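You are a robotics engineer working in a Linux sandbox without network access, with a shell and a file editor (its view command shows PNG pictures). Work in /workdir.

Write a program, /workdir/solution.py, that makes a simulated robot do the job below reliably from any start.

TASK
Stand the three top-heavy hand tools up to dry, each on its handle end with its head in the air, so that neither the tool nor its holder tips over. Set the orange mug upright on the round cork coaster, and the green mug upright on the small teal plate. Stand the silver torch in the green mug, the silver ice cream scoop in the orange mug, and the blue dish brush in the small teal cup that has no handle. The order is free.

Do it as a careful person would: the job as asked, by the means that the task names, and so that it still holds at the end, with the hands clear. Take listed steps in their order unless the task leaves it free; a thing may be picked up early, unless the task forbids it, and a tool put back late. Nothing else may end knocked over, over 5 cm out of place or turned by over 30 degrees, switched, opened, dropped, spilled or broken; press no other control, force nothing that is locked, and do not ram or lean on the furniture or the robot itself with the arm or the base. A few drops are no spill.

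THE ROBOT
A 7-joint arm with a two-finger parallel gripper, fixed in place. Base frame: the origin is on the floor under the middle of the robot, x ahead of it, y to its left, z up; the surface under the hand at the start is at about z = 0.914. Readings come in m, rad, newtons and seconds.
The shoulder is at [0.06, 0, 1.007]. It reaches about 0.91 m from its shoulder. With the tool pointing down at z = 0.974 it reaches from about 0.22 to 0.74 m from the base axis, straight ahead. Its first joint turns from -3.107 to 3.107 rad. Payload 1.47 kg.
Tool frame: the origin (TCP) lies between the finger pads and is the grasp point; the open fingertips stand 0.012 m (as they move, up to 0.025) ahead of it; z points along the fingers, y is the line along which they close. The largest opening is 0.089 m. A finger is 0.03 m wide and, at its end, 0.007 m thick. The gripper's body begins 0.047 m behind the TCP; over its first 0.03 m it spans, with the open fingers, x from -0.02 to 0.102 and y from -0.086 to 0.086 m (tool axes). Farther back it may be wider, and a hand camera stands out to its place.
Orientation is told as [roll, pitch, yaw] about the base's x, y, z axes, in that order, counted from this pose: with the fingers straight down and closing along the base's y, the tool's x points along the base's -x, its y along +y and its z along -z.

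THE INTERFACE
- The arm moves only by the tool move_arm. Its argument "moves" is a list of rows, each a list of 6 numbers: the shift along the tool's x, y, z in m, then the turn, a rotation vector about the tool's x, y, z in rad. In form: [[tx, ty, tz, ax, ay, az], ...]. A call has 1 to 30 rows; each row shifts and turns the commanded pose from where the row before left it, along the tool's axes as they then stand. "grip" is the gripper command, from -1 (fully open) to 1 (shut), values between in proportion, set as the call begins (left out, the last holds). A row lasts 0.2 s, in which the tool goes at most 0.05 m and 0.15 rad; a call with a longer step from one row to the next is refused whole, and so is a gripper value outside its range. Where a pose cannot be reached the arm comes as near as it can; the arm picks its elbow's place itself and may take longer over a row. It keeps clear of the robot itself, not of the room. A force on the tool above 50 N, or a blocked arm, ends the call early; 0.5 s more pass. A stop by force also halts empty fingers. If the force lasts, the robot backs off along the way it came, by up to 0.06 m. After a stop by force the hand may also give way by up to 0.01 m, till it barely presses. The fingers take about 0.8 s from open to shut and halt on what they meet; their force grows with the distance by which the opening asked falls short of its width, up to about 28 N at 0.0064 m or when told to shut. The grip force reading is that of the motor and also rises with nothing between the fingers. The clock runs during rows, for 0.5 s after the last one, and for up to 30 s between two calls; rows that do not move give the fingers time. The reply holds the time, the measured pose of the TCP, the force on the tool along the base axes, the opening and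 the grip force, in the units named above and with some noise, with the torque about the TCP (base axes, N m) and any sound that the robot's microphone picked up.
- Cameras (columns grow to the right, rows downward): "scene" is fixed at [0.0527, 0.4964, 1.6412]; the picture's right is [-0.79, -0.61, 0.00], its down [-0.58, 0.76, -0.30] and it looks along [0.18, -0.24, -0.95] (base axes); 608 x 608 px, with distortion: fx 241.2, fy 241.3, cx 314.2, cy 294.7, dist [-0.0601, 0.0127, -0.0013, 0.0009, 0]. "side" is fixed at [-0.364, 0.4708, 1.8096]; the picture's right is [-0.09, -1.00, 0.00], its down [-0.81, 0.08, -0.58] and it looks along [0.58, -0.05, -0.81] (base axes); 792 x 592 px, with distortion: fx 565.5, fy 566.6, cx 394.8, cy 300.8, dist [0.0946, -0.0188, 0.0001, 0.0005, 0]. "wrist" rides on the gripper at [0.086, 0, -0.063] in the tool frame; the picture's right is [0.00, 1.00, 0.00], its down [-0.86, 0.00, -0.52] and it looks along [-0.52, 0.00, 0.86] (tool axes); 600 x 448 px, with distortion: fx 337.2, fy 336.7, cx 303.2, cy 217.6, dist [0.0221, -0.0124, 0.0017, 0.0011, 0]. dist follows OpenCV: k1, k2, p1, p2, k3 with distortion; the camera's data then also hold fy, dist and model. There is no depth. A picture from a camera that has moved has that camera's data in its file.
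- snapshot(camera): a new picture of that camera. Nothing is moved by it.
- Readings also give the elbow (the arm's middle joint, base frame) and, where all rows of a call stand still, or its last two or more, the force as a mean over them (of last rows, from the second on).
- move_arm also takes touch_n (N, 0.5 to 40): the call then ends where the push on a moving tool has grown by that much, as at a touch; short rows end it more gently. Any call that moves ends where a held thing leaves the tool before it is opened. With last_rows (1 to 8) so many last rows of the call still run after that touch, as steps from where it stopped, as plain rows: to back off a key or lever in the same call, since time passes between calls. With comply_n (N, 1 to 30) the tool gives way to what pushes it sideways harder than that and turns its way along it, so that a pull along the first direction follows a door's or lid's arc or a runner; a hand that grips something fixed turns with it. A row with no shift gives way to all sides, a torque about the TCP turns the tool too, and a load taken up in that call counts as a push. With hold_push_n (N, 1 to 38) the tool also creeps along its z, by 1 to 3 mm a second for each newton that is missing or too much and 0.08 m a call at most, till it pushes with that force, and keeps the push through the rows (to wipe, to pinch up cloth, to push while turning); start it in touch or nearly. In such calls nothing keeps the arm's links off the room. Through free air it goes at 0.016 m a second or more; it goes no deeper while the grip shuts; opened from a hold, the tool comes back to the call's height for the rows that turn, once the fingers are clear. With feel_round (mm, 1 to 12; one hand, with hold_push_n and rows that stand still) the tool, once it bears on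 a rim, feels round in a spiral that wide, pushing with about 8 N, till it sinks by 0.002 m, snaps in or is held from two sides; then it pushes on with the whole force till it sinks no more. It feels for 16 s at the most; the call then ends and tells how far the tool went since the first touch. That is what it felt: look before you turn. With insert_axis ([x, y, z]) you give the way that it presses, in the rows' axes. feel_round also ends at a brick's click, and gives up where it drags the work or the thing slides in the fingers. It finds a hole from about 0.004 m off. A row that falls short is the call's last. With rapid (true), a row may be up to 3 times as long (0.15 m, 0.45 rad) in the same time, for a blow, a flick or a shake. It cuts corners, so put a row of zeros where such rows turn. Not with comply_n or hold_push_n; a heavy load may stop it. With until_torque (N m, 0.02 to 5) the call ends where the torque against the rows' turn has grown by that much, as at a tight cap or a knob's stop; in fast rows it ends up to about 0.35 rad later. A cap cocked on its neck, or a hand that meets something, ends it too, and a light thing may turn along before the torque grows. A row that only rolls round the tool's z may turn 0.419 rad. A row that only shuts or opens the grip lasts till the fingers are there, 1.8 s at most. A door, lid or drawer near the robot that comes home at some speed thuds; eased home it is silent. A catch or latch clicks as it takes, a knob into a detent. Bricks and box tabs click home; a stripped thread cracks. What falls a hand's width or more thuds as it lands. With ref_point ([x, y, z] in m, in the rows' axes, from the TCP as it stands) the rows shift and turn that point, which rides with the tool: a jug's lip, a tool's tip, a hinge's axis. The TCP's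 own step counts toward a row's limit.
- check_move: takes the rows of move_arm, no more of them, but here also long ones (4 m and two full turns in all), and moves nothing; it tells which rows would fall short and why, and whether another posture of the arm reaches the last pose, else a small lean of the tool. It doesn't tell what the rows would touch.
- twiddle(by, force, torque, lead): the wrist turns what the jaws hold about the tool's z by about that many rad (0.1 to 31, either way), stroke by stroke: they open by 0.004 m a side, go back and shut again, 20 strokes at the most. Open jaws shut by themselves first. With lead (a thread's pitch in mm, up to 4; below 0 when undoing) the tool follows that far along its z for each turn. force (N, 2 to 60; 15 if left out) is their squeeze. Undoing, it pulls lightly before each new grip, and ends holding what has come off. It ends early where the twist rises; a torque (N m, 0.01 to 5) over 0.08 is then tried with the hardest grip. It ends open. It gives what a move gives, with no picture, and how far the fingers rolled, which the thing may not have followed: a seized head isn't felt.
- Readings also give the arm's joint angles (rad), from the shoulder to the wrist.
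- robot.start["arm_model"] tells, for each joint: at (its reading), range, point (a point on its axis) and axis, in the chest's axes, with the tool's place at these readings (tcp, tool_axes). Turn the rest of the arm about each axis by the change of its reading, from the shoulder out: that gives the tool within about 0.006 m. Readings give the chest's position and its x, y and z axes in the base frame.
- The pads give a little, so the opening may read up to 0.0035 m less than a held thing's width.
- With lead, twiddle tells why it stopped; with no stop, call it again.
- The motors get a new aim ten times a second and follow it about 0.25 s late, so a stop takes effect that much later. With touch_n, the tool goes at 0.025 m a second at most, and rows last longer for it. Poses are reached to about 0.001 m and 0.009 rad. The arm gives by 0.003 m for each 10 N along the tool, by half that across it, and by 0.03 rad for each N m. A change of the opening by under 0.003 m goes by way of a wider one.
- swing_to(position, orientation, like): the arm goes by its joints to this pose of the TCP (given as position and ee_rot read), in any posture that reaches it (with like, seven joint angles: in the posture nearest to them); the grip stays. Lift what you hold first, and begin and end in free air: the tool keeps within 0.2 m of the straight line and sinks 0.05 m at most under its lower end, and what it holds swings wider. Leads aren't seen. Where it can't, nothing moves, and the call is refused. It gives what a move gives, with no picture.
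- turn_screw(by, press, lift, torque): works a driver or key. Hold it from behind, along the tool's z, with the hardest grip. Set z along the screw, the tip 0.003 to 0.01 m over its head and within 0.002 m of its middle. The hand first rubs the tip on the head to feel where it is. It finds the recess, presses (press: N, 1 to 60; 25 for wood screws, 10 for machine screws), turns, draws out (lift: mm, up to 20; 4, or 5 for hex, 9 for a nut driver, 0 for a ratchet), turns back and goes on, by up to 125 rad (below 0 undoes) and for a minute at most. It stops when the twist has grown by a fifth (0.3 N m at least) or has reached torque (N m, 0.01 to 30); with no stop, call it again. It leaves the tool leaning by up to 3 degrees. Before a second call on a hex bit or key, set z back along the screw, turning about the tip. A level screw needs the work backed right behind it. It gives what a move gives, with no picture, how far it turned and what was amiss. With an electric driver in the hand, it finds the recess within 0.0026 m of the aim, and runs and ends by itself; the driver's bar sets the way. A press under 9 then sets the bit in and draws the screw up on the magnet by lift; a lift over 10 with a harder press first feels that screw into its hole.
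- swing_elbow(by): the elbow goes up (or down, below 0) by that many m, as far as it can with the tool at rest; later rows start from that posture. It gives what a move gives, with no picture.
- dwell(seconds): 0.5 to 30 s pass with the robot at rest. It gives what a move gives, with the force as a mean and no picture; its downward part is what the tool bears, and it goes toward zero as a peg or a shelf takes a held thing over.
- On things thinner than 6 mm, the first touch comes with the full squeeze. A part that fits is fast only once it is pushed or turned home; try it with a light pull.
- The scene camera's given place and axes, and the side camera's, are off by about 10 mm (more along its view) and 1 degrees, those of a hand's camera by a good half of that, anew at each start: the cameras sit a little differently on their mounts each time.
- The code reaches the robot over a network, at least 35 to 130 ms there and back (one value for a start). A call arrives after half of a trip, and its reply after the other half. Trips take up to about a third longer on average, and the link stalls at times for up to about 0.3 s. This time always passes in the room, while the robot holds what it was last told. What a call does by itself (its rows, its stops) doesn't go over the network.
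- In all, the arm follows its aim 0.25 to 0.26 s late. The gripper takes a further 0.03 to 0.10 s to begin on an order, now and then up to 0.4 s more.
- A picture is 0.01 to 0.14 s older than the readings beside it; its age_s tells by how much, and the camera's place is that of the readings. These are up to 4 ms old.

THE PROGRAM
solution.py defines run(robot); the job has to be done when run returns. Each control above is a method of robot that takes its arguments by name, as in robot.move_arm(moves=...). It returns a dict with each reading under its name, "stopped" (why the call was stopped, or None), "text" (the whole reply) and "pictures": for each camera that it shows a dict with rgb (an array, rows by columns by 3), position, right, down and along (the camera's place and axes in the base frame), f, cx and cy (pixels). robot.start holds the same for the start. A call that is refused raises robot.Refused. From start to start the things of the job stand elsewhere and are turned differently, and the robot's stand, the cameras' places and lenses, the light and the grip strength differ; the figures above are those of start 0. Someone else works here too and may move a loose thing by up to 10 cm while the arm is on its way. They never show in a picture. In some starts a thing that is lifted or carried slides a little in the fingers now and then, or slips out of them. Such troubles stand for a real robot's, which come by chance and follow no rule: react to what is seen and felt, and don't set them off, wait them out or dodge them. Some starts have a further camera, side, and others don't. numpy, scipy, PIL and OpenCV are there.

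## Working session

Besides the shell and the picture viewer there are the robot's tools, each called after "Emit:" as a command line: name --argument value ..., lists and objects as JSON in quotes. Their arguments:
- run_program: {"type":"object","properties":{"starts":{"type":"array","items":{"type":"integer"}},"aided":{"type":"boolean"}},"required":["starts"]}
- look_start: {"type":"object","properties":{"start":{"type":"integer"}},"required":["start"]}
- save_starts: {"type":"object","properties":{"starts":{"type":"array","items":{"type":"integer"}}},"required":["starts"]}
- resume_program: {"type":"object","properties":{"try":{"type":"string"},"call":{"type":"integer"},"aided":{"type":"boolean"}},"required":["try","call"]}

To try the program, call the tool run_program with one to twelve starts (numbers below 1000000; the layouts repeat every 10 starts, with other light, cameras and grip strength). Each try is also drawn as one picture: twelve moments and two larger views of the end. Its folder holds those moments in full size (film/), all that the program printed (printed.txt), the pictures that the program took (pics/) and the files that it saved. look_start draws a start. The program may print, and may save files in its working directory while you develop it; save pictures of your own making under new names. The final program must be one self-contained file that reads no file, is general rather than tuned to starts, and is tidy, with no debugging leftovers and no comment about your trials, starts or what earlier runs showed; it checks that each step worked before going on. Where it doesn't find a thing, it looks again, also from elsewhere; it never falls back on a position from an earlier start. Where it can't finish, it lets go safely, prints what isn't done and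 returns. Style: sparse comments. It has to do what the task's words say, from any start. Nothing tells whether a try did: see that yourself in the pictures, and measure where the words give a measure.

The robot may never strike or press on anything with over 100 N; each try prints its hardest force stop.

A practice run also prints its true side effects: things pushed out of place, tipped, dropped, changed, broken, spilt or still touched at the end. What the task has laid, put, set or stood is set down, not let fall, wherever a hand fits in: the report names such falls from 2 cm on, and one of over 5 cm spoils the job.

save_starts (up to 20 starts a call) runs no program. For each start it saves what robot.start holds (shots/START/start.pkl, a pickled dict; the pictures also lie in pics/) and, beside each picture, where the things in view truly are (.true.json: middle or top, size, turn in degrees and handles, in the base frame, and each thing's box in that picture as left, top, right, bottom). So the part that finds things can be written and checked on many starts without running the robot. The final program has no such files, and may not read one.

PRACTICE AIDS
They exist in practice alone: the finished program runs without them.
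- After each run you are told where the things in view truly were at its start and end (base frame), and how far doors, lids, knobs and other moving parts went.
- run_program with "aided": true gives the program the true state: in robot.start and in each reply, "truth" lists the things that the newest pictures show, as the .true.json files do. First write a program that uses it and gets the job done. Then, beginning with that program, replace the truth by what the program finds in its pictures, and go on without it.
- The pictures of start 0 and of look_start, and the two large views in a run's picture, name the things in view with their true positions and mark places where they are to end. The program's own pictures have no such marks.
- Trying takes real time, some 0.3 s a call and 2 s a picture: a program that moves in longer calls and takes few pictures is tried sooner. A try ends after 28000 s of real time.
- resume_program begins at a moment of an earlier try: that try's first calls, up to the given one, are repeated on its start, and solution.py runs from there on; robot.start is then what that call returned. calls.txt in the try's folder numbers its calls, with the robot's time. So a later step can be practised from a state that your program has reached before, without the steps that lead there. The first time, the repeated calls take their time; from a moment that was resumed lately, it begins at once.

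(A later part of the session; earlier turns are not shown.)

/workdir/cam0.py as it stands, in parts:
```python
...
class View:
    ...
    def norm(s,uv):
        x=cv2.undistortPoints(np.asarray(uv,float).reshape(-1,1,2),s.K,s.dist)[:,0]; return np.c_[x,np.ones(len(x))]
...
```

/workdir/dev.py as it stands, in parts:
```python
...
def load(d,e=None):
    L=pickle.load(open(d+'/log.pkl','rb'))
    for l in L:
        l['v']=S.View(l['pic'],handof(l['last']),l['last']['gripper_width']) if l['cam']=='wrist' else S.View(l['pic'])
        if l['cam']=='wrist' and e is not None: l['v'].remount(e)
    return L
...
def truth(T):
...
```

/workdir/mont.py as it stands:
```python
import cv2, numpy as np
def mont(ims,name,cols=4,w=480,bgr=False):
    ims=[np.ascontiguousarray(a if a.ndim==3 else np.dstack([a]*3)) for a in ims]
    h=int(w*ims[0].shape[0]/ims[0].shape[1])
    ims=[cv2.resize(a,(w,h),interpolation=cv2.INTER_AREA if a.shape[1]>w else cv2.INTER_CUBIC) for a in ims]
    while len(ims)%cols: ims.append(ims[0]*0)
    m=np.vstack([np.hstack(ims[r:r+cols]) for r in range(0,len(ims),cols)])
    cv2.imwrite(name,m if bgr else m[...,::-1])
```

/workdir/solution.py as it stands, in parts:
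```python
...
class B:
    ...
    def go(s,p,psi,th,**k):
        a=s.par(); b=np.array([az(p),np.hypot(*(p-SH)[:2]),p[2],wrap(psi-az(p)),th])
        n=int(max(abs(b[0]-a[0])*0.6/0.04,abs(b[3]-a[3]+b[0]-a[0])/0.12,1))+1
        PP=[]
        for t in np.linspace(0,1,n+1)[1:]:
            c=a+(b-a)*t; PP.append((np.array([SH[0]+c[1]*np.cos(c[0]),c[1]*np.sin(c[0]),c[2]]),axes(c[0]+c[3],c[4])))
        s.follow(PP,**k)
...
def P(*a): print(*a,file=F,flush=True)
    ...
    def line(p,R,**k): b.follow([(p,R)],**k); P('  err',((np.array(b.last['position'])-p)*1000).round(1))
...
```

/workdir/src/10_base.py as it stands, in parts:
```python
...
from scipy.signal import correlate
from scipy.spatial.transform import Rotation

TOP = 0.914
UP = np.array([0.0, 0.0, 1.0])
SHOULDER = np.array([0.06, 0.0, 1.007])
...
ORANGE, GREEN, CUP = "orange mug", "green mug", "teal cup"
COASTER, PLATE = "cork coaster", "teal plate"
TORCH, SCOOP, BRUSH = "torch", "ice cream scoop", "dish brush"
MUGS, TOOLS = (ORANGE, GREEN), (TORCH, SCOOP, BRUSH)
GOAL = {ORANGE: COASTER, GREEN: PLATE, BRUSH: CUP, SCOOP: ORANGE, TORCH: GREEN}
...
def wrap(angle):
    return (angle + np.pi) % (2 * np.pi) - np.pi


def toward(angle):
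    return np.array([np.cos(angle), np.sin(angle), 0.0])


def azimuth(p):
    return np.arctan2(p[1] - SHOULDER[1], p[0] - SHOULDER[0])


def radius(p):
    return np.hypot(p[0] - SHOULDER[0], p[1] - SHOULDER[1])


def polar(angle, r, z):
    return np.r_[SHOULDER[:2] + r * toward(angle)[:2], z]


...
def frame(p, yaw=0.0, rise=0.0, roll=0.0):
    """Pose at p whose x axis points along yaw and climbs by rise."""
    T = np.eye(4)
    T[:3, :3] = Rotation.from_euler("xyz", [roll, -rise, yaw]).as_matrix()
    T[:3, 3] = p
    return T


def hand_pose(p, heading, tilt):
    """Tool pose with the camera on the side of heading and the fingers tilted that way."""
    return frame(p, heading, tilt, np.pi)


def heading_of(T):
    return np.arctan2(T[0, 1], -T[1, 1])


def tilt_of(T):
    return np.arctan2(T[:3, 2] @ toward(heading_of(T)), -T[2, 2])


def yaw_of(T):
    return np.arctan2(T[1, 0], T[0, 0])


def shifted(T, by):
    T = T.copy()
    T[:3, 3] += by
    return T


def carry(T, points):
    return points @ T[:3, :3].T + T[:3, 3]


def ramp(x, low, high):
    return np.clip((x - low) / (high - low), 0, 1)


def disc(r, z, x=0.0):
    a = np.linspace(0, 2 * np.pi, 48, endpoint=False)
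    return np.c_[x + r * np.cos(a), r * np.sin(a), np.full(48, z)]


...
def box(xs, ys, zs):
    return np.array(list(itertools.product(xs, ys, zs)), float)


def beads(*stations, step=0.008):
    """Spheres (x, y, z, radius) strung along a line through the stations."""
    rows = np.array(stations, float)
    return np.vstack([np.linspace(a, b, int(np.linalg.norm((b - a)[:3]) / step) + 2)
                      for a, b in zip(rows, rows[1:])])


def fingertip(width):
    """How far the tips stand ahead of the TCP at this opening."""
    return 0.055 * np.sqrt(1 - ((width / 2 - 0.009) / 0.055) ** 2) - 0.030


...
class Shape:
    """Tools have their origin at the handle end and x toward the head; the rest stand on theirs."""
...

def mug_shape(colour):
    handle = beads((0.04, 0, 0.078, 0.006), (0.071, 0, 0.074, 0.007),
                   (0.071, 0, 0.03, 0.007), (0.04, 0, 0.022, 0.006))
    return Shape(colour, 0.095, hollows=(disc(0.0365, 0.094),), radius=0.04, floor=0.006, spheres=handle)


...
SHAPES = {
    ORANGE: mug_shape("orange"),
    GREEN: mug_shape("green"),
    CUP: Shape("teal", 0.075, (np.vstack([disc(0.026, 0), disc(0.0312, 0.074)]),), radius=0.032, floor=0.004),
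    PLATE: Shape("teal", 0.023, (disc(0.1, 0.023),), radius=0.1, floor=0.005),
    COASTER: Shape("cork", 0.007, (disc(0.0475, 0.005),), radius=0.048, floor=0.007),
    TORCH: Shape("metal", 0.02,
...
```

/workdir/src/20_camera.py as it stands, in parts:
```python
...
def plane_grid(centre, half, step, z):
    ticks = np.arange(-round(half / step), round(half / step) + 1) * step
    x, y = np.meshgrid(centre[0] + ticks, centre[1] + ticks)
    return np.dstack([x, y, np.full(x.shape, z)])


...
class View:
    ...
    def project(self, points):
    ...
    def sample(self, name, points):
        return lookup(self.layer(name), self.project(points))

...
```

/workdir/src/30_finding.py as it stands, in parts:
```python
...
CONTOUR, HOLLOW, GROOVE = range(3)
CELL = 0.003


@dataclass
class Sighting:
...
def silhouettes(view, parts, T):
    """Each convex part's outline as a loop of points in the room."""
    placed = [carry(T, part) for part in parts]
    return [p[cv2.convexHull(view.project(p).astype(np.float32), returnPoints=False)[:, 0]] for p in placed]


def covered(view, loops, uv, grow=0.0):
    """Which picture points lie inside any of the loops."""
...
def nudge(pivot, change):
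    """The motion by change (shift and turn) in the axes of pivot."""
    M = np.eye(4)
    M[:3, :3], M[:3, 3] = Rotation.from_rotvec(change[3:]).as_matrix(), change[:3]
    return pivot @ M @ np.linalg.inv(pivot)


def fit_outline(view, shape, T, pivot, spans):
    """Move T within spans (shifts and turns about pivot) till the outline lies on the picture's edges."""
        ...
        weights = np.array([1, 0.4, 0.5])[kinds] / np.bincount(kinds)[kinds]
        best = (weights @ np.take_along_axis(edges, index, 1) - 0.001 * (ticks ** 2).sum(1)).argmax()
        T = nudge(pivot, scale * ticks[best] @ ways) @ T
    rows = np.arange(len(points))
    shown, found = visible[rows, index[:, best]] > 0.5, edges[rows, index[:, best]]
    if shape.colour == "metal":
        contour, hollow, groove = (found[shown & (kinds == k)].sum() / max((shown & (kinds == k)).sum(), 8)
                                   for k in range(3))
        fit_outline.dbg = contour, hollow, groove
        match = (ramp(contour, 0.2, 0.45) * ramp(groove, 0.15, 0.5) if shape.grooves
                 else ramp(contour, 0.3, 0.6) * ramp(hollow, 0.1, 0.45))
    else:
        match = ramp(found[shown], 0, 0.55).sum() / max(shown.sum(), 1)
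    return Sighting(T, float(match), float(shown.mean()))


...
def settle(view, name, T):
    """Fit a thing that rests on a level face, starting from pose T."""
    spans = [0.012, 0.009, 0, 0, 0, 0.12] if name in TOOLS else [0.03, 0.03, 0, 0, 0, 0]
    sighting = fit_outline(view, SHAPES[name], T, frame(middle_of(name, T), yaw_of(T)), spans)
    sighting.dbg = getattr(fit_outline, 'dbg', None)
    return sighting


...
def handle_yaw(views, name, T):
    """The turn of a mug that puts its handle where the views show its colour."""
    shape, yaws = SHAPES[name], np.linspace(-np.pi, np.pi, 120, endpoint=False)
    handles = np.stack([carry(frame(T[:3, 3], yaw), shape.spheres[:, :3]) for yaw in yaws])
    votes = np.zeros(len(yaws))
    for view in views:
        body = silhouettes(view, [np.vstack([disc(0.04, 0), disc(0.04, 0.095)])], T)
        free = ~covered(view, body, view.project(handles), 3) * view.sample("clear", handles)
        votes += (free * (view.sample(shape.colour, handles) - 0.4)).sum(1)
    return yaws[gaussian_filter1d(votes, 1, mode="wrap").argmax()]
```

View /workdir/v/a.png

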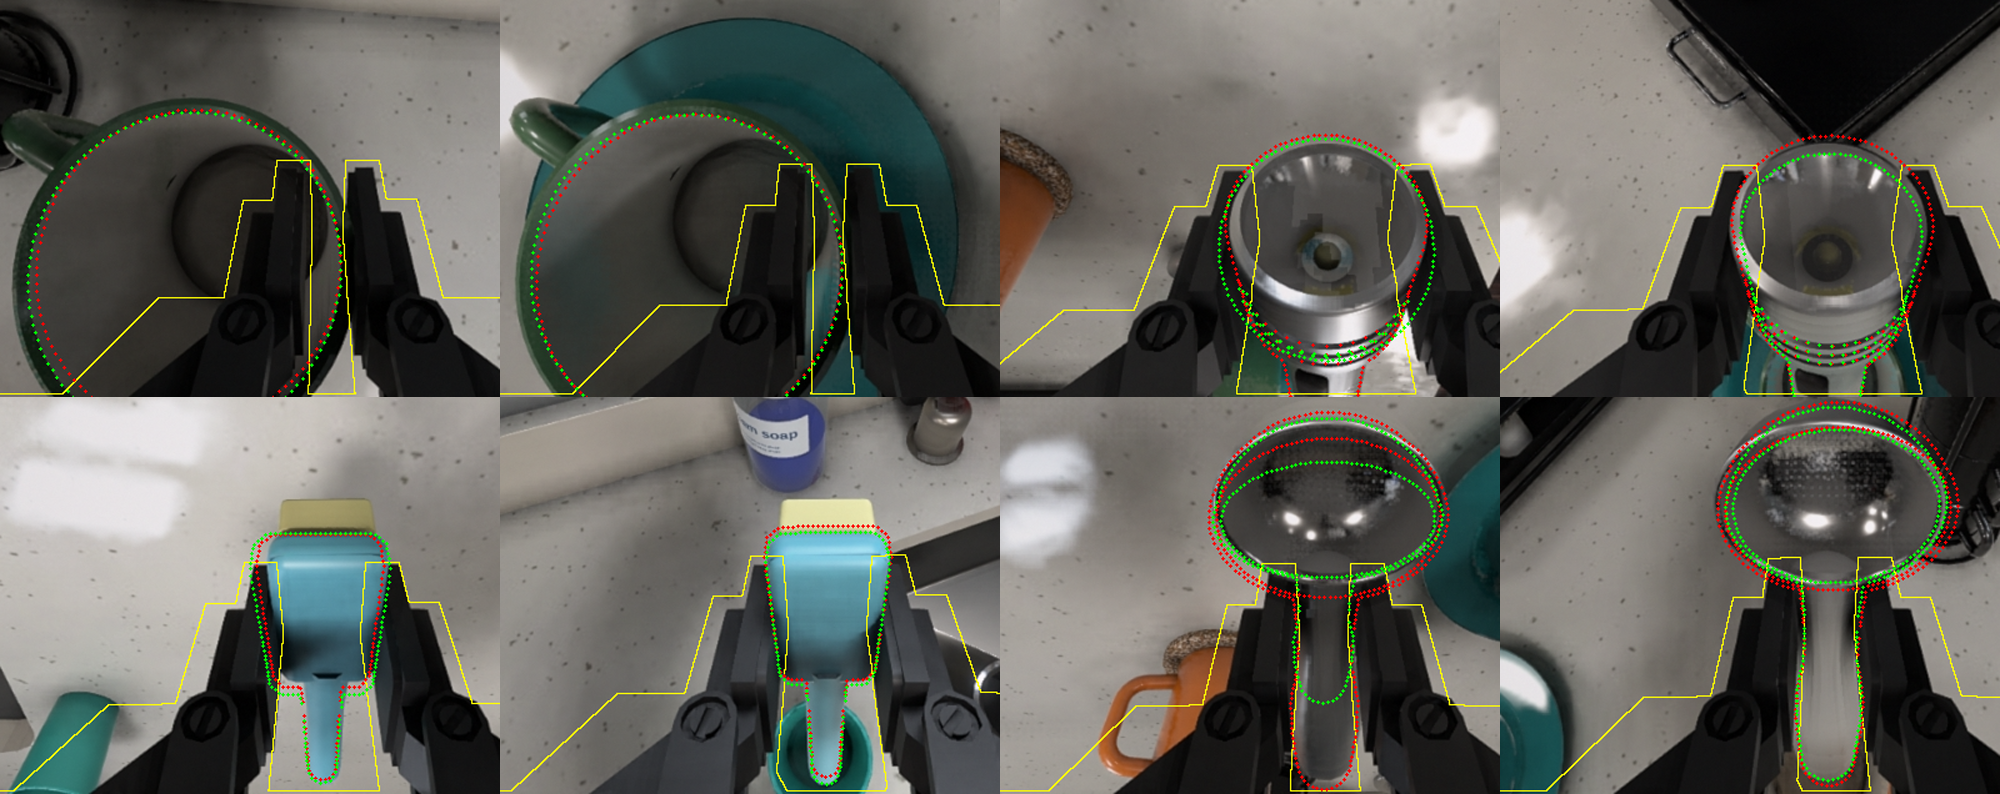

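```bash
cd /workdir; python - <<'EOF'
s=open('/workdir/src/10_base.py').read()
a=s.index('def mug_shape(colour):'); b=s.index('BOWL =')
s=s[:a]+'''def hoops(*stations, thickness=0.008):
    """Spheres round the z axis, each hoop given as (outer radius, height)."""
    centres = np.vstack([disc(r - thickness, z)[::1 if r > 0.045 else 3] for r, z in stations])
    return np.c_[centres, np.full(len(centres), thickness)]


def mug_shape(colour):
    wall = hoops(*[(0.04, z) for z in np.linspace(0.008, 0.087, 6)])
    return Shape(colour, 0.095, hollows=(disc(0.0365, 0.094),), radius=0.04, floor=0.006,
                 spheres=np.vstack([wall, HANDLE]))


HANDLE = beads((0.04, 0, 0.078, 0.006), (0.071, 0, 0.074, 0.007), (0.071, 0, 0.03, 0.007), (0.04, 0, 0.022, 0.006))
'''+s[b:]
s=s.replace("radius=0.032, floor=0.004),","radius=0.032, floor=0.004,\n               spheres=hoops(*[(0.032, z) for z in np.linspace(0.008, 0.067, 5)])),")
s=s.replace("radius=0.1, floor=0.005),","radius=0.1, floor=0.005,\n                 spheres=hoops((0.1, 0.016), (0.085, 0.012))),")
s=s.replace("radius=0.048, floor=0.007),","radius=0.048, floor=0.007,\n                   spheres=hoops((0.048, 0.003), thickness=0.004)),")
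s=s.replace("from scipy.spatial.transform","from scipy.spatial import cKDTree\nfrom scipy.spatial.transform")
s=s.replace('''def carry(T, points):
    return points @ T[:3, :3].T + T[:3, 3]
''','''def carry(T, points):
    return points @ T[:3, :3].T + T[:3, 3]


def carry_spheres(T, spheres):
    return np.c_[carry(T, spheres[:, :3]), spheres[:, 3]]


def unit(v):
    return v / (np.linalg.norm(v, axis=-1, keepdims=True) + 1e-9)
''')
open('/workdir/src/10_base.py','w').write(s)

s=open('/workdir/src/30_finding.py').read()
s=s.replace("carry(frame(T[:3, 3], yaw), shape.spheres[:, :3])","carry(frame(T[:3, 3], yaw), HANDLE[:, :3])")
s=s.replace("        fit_outline.dbg = contour, hollow, groove\n","")
s=s.replace('''    sighting.dbg = getattr(fit_outline, 'dbg', None)
''','''    if name in CORES:
        layer, points = CORES[name]
        points = carry(sighting.pose, points)[None]
        fill = np.average(view.sample(layer, points), weights=view.sample("clear", points) + 1e-6)
        sighting.match *= float(ramp(fill, 0.3, 0.65))
''')
s=s.replace('CELL = 0.003\n','''CELL = 0.003
BARREL = ("bare", box(np.linspace(0.01, 0.13, 12), np.linspace(-0.02, 0.02, 5), (0,)))
CORES = {TORCH: BARREL, SCOOP: BARREL, COASTER: ("cork", np.vstack([disc(0.015, 0.007), disc(0.03, 0.007)]))}
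''')
s+='''

def counter_edge(views):
    """Direction and distance from the shoulder of the line at which the bare counter begins."""
    grid = plane_grid(SHOULDER, 0.7, 0.005, TOP)
    seen = [view.sample("clear", grid) for view in views]
    evidence = sum(s * (2 * view.sample("bare", grid) - 1) for s, view in zip(seen, views)) / np.maximum(sum(seen), 1)
    normals, steps = np.linspace(-2, 2, 161), []
    for normal in normals:
        depth = np.clip((grid - SHOULDER) @ toward(normal) / 0.005, 0, 101).astype(int)
        profile = np.bincount(depth.ravel(), evidence.ravel(), 102)[1:-1]
        steps.append(np.correlate(profile, np.repeat([-1, 1], 6), "valid"))
    i, j = np.unravel_index(np.argmax(steps), np.shape(steps))
    return normals[i], (j + 7) * 0.005


def standing_clutter(views, poses, edge):
    """Spheres at the back of the counter through which no view sees bare counter."""
    grid = plane_grid(SHOULDER, 1.0, 0.025, TOP)
    standing = (grid - SHOULDER) @ toward(edge[0]) - edge[1] > 0.28
    things = [carry(T, SHAPES[name].spheres[:, :3]) for name, T in poses.items()]
    loops = [silhouettes(view, things, np.eye(4)) for view in views]
    spheres = []
    for height in np.arange(0, 0.34, 0.03):
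        points, blocked = grid + height * UP, np.zeros(standing.shape, bool)
        for view, known in zip(views, loops):
            seen = (view.sample("clear", points) > 0.9) & ~covered(view, known, view.project(points), 14)
            bare = view.sample("bare", points) > 0.5
            blocked |= seen & ~bare
            standing &= ~(seen & bare)
        if height == 0:
            standing &= blocked
        spheres.append(points[standing])
    centres = np.vstack(spheres)
    return np.c_[centres, np.full(len(centres), 0.015)]
'''
open('/workdir/src/30_finding.py','w').write(s)
EOF
cat > src/40_plan.py <<'EOF'


# ---------------------------------------------------------------- planning

NEVER = 1000.0
TURNS = (0, 0.3, -0.3, 0.6, -0.6, 0.9, -0.9, 1.2, -1.2)


@dataclass(frozen=True)
class Handling:
    width: float           # between the pads when held
    hover: float           # height over the grasp from which it is seen last
    stations: tuple = ()   # where along a tool it may be held
    foot: float = 0.0      # how far off the holder's middle its end stands
    lean: float = 0.0      # at which it then rests on the rim


HANDLING = {
    ORANGE: Handling(0.012, 0.07),
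    GREEN: Handling(0.012, 0.07),
    TORCH: Handling(0.0435, 0.11, (0.143,), 0.015, 0.39),
    SCOOP: Handling(0.018, 0.11, (0.122, 0.112), 0.015, 0.42),
    BRUSH: Handling(0.028, 0.11, (0.137,), 0.011, 0.44),
}


@functools.lru_cache(None)
def hand_spheres(width):
    half, tip = width / 2, fingertip(width)
    finger = np.vstack([beads((x, half + 0.0035, tip - 0.004, 0.004), (x, half + 0.0035, tip - 0.018, 0.004),
                              (x, half + 0.007, tip - 0.024, 0.007), (x, half + 0.007, tip - 0.04, 0.007), step=0.012)
                        for x in (-0.011, 0, 0.011)]
                       + [beads((0, half + 0.012, tip - 0.052, 0.017), (0, half + 0.024, tip - 0.075, 0.02),
                                (0, 0.018, -0.105, 0.039), step=0.03)])
    camera = beads((0.086, 0, -0.066, 0.023), (0.075, 0, -0.095, 0.014), (0.04, 0, -0.135, 0.014), step=0.03)
    return np.vstack([finger, finger * [1, -1, 1, 1], camera, beads((0, 0, -0.14, 0.046), (0, 0, -0.26, 0.05), step=0.04)])


def forearm(poses):
    """Wrist points for these poses, and the centres of spheres that cover wrist and forearm."""
    z = poses[:, :3, 2]
    behind = poses[:, :3, 3] - 0.247 * z
    offset = unit(np.cross(z, np.cross(UP, behind - SHOULDER)))
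    wrist = behind - 0.076 * offset
    reach = np.clip(np.linalg.norm(wrist - SHOULDER, axis=1, keepdims=True), 0.1, 0.648)
    out = unit(wrist - SHOULDER)
    along = (reach ** 2 + 0.298 ** 2 - 0.351 ** 2) / (2 * reach)
    elbow = SHOULDER + along * out + np.sqrt(np.maximum(0.298 ** 2 - along ** 2, 0)) * unit(UP - out * out[:, 2:])
    aside = 0.04 * np.cross(z, offset)
    return wrist, np.stack([wrist + aside, wrist - aside] + [wrist + k * (elbow - wrist) for k in (0.2, 0.4, 0.6)], 1)


def cylindrical(T):
    p = T[:3, 3]
    return np.array([azimuth(p), radius(p), p[2], wrap(heading_of(T) - azimuth(p)), tilt_of(T)])


def strain(poses):
    """Cost of coming near the limits of the arm."""
    wrist = forearm(poses)[0] - SHOULDER
    reach, out = np.linalg.norm(wrist, axis=1), np.hypot(wrist[:, 0], wrist[:, 1])
    roll = max(abs(cylindrical(T)[3]) for T in poses)
    if reach.max() > 0.642 or reach.min() < 0.2 or out.min() < 0.07 or roll > 3.03:
        return NEVER
    return 3 * (ramp(reach.max(), 0.61, 0.642) + ramp(reach.min(), 0.28, 0.2) + ramp(out.min(), 0.14, 0.07))


class Obstacles:
    """Everything on the counter as spheres; the clutter's extent is only a guess, so it costs but never forbids."""

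    def __init__(self, poses, clutter, extra=()):
        firm = np.vstack([carry_spheres(T, SHAPES[name].spheres) for name, T in poses.items()] + [*extra, np.zeros((4, 4))])
        soft = np.vstack([clutter, np.zeros((4, 4))])
        self.firm, self.soft = ((cKDTree(s[:, :3]), np.r_[s[:, 3], 0]) for s in (firm, soft))

    @staticmethod
    def gaps(kind, centres, radii):
        tree, sizes = kind
        distance, index = tree.query(centres, 3, distance_upper_bound=0.13)
        return np.minimum((distance - sizes[index]).min(-1), 0.2).min(0) - radii

    def risk(self, poses, spheres, arm=True, floor=True, margin=None):
        """Cost of bringing spheres, and the forearm, near to things when their frame goes through poses."""
        poses = np.array(poses)
        centres = spheres[:, :3] @ poses[:, :3, :3].transpose(0, 2, 1) + poses[:, None, :3, 3]
        radii = spheres[:, 3]
        if arm:
            centres, radii = np.concatenate([centres, forearm(poses)[1]], 1), np.r_[radii, np.full(5, 0.052)]
        margins = np.clip(1.5 * radii, 0.012, 0.04) if margin is None else margin
        gaps = self.gaps(self.firm, centres, radii)
        above = centres[..., 2].min(0) - radii - TOP
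        gaps = np.minimum(gaps, np.where(floor | (radii > 0.018), above, 1) if arm or floor else 1)
        cost = 6 * (ramp(gaps, margins, 0) ** 2).max() + 3 * ramp(self.gaps(self.soft, centres, radii).min(), 0.04, -0.02)
        return cost + NEVER * (gaps.min() < 0.001) + (strain(poses) if arm else 0)


def between(a, b, count):
    return [shifted(a, k * (b - a)[:3, 3]) for k in np.linspace(0, 1, count)]


def lifted(T, thing, by):
    """T drawn back along the thing's z axis, the way on which the fingers come and go."""
    return shifted(T, by * thing[:3, 2])


@dataclass
class Grasp:
    hand: np.ndarray
    opening: float
    cost: float


def grasps(name, T):
    """Mugs are pinched by the rim at one side; tools are taken just under or by the head."""
    handling = HANDLING[name]
    if name in MUGS:
        for side, turn, (tilt, cost) in itertools.product((1, -1), TURNS, ((0.7, 0), (0.4, 1), (0.95, 1))):
            heading = azimuth(T[:3, 3]) + turn
            p = T[:3, 3] + 0.087 * UP + side * 0.038 * toward(heading + np.pi / 2) - 0.003 * toward(heading)
            yield Grasp(hand_pose(p, heading, tilt), 0.035, cost + turn ** 2)
        return
    ways = ((0, -0.15, 0), (0, 0.05, 1), (0.13, -0.15, 2), (-0.13, -0.15, 2), (0, 0.25, 3), (np.pi, 0.5, 5))
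    for station, (turn, tilt, cost), spare in itertools.product(handling.stations, ways, (0.022, 0.016, 0.01)):
        p = carry(T, np.array([station, 0, 0]))
        p[2] = T[2, 3] - SHAPES[name].rest[0] + 0.03 + 0.007 * abs(tilt)
        cost += 100 * (0.022 - spare) + 50 * abs(station - handling.stations[0])
        yield Grasp(hand_pose(p, yaw_of(T) + turn, tilt), handling.width + spare, cost)


def squared_up(name, T, hand):
    """The thing's pose in the hand once the pads have centred it."""
    if name in TOOLS:
        turn = wrap(2 * (heading_of(hand) - yaw_of(T))) / 2
        T = nudge(frame(hand[:3, 3]), np.r_[0, 0, 0, 0, 0, turn]) @ T
    grip = np.linalg.inv(hand) @ T
    grip[1, 3] = 0 if name in TOOLS else np.sign(grip[1, 3]) * 0.0375
    return grip


@dataclass
class Landing:
    """Poses of the thing: over its place, touching down and at rest."""
    over: np.ndarray
    down: np.ndarray
    rest: np.ndarray
    turn: float
    cost: float = 0.0


def landing(name, grip, base, turn):
    p = base[:3, 3] + SHAPES[GOAL[name]].floor * UP
    heading = azimuth(p) + turn
    if name in MUGS:
        down = frame(p, heading - heading_of(np.linalg.inv(grip)))
        return Landing(shifted(down, 0.035 * UP), down, down, turn)
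    handling = HANDLING[name]
    foot = p - handling.foot * toward(heading) + 0.004 * UP
    down, rest = (frame(foot, heading, np.pi / 2 - lean) for lean in (handling.lean - 0.14, handling.lean))
    return Landing(shifted(down, (SHAPES[GOAL[name]].height + 0.018) * down[:3, 0]), down, rest, turn)


def without(poses, *names):
    return {name: T for name, T in poses.items() if name not in names}


def best_landing(name, grip, opening, poses, clutter):
    everything = Obstacles(without(poses, name), clutter)
    others = Obstacles(without(poses, name, GOAL[name]), clutter)
    options = [landing(name, grip, poses[GOAL[name]], turn) for turn in TURNS]
    for option in options:
        over, down, rest = (T @ np.linalg.inv(grip) for T in (option.over, option.down, option.rest))
        hands = [over, down] + between(rest, lifted(rest, option.rest, 0.07), 3)
        option.cost = (option.turn ** 2 + everything.risk(hands, hand_spheres(opening))
                       + others.risk([option.over, option.down, option.rest], SHAPES[name].spheres, False, False))
    return min(options, key=lambda option: option.cost)


def best_grasp(name, poses, clutter):
    """The grasp that is safest to take and to set down from, with the landing that goes with it."""
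    T, hover = poses[name], HANDLING[name].hover
    obstacles = Obstacles(without(poses, name), clutter, [carry_spheres(T, HANDLE)] if name in MUGS else [])
    options = list(grasps(name, T))
    for option in options:
        way = between(option.hand, lifted(option.hand, T, hover), 5)
        option.cost += obstacles.risk(way, hand_spheres(option.opening), floor=False)
    best = None
    for option in sorted(options, key=lambda option: option.cost):
        if best and (option.cost >= min(best[0].cost, NEVER)):
            break
        end = best_landing(name, squared_up(name, T, option.hand), option.opening, poses, clutter)
        option.cost += end.cost
        if not best or option.cost < best[0].cost:
            best = option, end
    return best


def best_order(todo, poses, clutter):
    """The order of the steps in which they hinder each other least, mugs first where it is all the same."""
    rests = {}

    @functools.lru_cache(None)
    def finish(left):
        options = []
        for name in left:
            if GOAL[name] not in left:
                grasp, end = best_grasp(name, {**poses, **{n: rests[n] for n in todo if n not in left}}, clutter)
                rests[name] = end.rest
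                cost, order = finish(tuple(n for n in left if n != name))
                early = name in TOOLS and any(n in MUGS for n in left)
                options.append((cost + grasp.cost + early, [name] + order))
        return min(options, default=(0, []))

    return finish(tuple(todo))[1]


def sweep(stops):
    """Poses close together on a way through stops given in cylindrical terms."""
    poses = []
    for a, b in zip(stops, stops[1:]):
        d = b - a
        length = max(np.linalg.norm([d[0] * max(a[1], b[1]), d[1], d[2]]), abs(d[0] + d[3]) / 3, abs(d[4]) / 3)
        for c in np.linspace(a, b, int(np.ceil(length / 0.028)) + 1)[1:]:
            poses.append(hand_pose(polar(*c[:3]), c[0] + c[3], c[4]))
    return poses


def best_route(start, goal, spheres, obstacles, lowest):
    """Up, round the shoulder and down, as low as keeps clear of everything."""
    a, b = cylindrical(start), cylindrical(goal)
    best = 2 * NEVER, None
    for rise, pull in itertools.product((0, 0.025, 0.05, 0.08, 0.12, 0.17, 0.22), (0, 0.08, 0.16, 0.28)):
        cost = 12 * rise + 4 * pull
        if cost >= best[0]:
            continue
        floor = max(min(a[2], b[2]) + rise, lowest)
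        bound = max(max(a[1], b[1]) - pull, 0.34)
        vias = [np.r_[c[0], min(c[1], bound), max(c[2], floor), c[3:]] for c in (a, b)]
        poses = sweep([a, *vias, b])[:-1] + [goal]
        cost += obstacles.risk(poses, spheres, margin=0.035)
        if cost < best[0]:
            best = cost, poses
    return best
EOF
cat > t5.py <<'EOF'
from dev import *
from S import *
np.set_printoptions(precision=2,suppress=True)
E=pickle.load(open('E.pkl','rb'))
ims=[]
for st in range(10):
    L=load(f'runs/003_start{st}',E[st]); P={}
    for l in L: P.update(truth(l['truth']))
    V=[l['v'] for l in L if l['cam']=='wrist']
    t=time.time(); e1=counter_edge(V[:1]); edge=counter_edge(V[:4]); cl=standing_clutter(V[:8],P,edge); t1=time.time()-t
    t=time.time(); order=best_order(list(GOAL),P,cl); print(st,np.array(e1),np.array(edge),len(cl),round(t1,1),round(time.time()-t,1),end=' ')
    im=np.full((400,400,3),255,np.uint8); px=lambda p:(int(260-p[1]*280+ (0 if edge[0]>0.4 else -60)),int(330-p[0]*280))
    for c in cl: g=int(230-(c[2]-TOP)*650); cv2.circle(im,px(c),4,(g,g,g),-1)
    for n,T in P.items():
        for c in carry_spheres(T,SHAPES[n].spheres): cv2.circle(im,px(c),int(c[3]*280),dict(orange=(255,128,0),green=(0,160,0),teal=(0,160,160),cork=(160,120,60),metal=(120,120,120),blue=(80,170,255))[SHAPES[n].colour],-1)
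    cv2.circle(im,px(SHOULDER),6,(255,0,0),-1); m=SHOULDER+edge[1]*toward(edge[0]); cv2.line(im,px(m+toward(edge[0]+1.57)),px(m-toward(edge[0]+1.57)),(0,0,0))
    for n in order:
        g,end=best_grasp(n,P,cl); c=cylindrical(g.hand); print(f'| {n[:5]} {g.cost-end.cost:.1f}+{end.cost:.1f} d{c[3]:.1f} t{c[4]:.2f} o{g.opening*1000:.0f} T{end.turn}',end=' '); P[n]=end.rest
    print(); ims.append(im)
mont(ims,'v/a.png',cols=5,w=400)
EOF
python t5.py
```

```text
0 [0.73 0.28] [0.8  0.26] 1449 2.1 2.8 | green 0.0+0.0 d0.0 t0.70 o35 T0 | orang 0.1+0.0 d-0.4 t0.70 o35 T0 | dish  0.3+0.3 d-2.7 t-0.15 o50 T0.3 | ice c 0.0+0.1 d2.3 t-0.15 o40 T0 | torch 0.0+0.0 d-2.0 t-0.15 o66 T0 
1 [0.7  0.29] [0.8  0.26] 1153 1.5 2.8 | green 0.0+0.0 d0.1 t0.70 o35 T0 | orang 0.0+0.0 d0.1 t0.70 o35 T0 | dish  0.4+0.1 d1.5 t-0.15 o50 T0.3 | torch 0.0+0.0 d-2.1 t-0.15 o66 T0 | ice c 0.0+0.2 d-2.2 t-0.15 o40 T0 
2 [-0.1   0.28] [0.   0.24] 1368 1.5 2.0 | green 0.0+0.0 d-0.1 t0.70 o35 T0 | orang 0.0+0.0 d-0.1 t0.70 o35 T0 | dish  0.0+0.0 d1.6 t-0.15 o50 T0 | ice c 0.0+0.2 d2.5 t-0.15 o40 T-0.3 | torch 0.0+0.0 d-2.0 t-0.15 o66 T0 
3 [0.7  0.29] [0.78 0.25] 1280 1.6 4.0 | green 0.9+0.0 d-0.3 t0.70 o35 T0 | orang 0.4+0.0 d0.7 t0.70 o35 T0 | dish  0.0+0.1 d2.5 t-0.15 o50 T0.3 | ice c 2.3+0.2 d-2.1 t-0.15 o34 T0 | torch 0.0+0.0 d-1.5 t-0.15 o66 T0 
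4 [0.68 0.3 ] [0.8  0.26] 1052 1.6 3.0 | green 0.0+0.0 d0.1 t0.70 o35 T0 | orang 0.0+0.0 d0.1 t0.70 o35 T0 | ice c 0.0+0.2 d-2.2 t-0.15 o40 T0 | torch 0.0+0.0 d1.2 t-0.15 o66 T0 | dish  0.0+0.0 d1.0 t-0.15 o50 T0 
5 [0.78 0.3 ] [0.78 0.3 ] 906 1.7 3.7 | orang 0.0+0.0 d0.1 t0.70 o35 T0 | green 0.0+0.0 d-0.1 t0.70 o35 T0 | dish  1.7+0.0 d0.2 t-0.15 o50 T0 | torch 0.0+0.0 d-2.0 t-0.15 o66 T0 | ice c 0.0+0.2 d-2.2 t-0.15 o40 T0 
6 [0.3  0.46] [0.8  0.26] 1479 1.9 3.6 | green 0.0+0.0 d0.1 t0.70 o35 T0 | orang 0.0+0.0 d0.1 t0.70 o35 T0 | dish  0.0+0.0 d-1.6 t-0.15 o50 T0 | torch 0.0+0.0 d0.7 t-0.15 o66 T0 | ice c 0.0+0.2 d-2.2 t-0.15 o40 T0 
7 [0.73 0.28] [0.8  0.26] 881 1.7 3.0 | green 0.0+0.0 d0.1 t0.70 o35 T0 | torch 0.0+0.0 d-0.6 t-0.15 o66 T0 | orang 0.0+0.0 d-0.1 t0.70 o35 T0 | dish  0.0+0.0 d0.3 t-0.15 o50 T0 | ice c 0.0+0.1 d-2.5 t-0.15 o40 T0 
8 [0.73 0.28] [0.8  0.26] 1600 1.6 3.2 | green 0.0+0.0 d-0.0 t0.70 o35 T0 | orang 0.0+0.0 d-0.1 t0.70 o35 T0 | dish  0.0+0.8 d-0.3 t-0.15 o50 T-0.6 | ice c 0.8+0.2 d-0.8 t-0.15 o40 T0 | torch 1.2+0.0 d-1.5 t0.05 o66 T0 
9 [-0.12  0.29] [0.   0.24] 1968 1.4 2.6 | green 0.0+0.0 d-0.0 t0.70 o35 T0 | orang 0.0+0.0 d0.1 t0.70 o35 T0 | dish  0.5+0.0 d-2.7 t-0.15 o50 T0 | torch 0.0+0.0 d-2.1 t-0.15 o66 T0 | ice c 0.0+0.2 d-2.2 t-0.15 o40 T0 
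```

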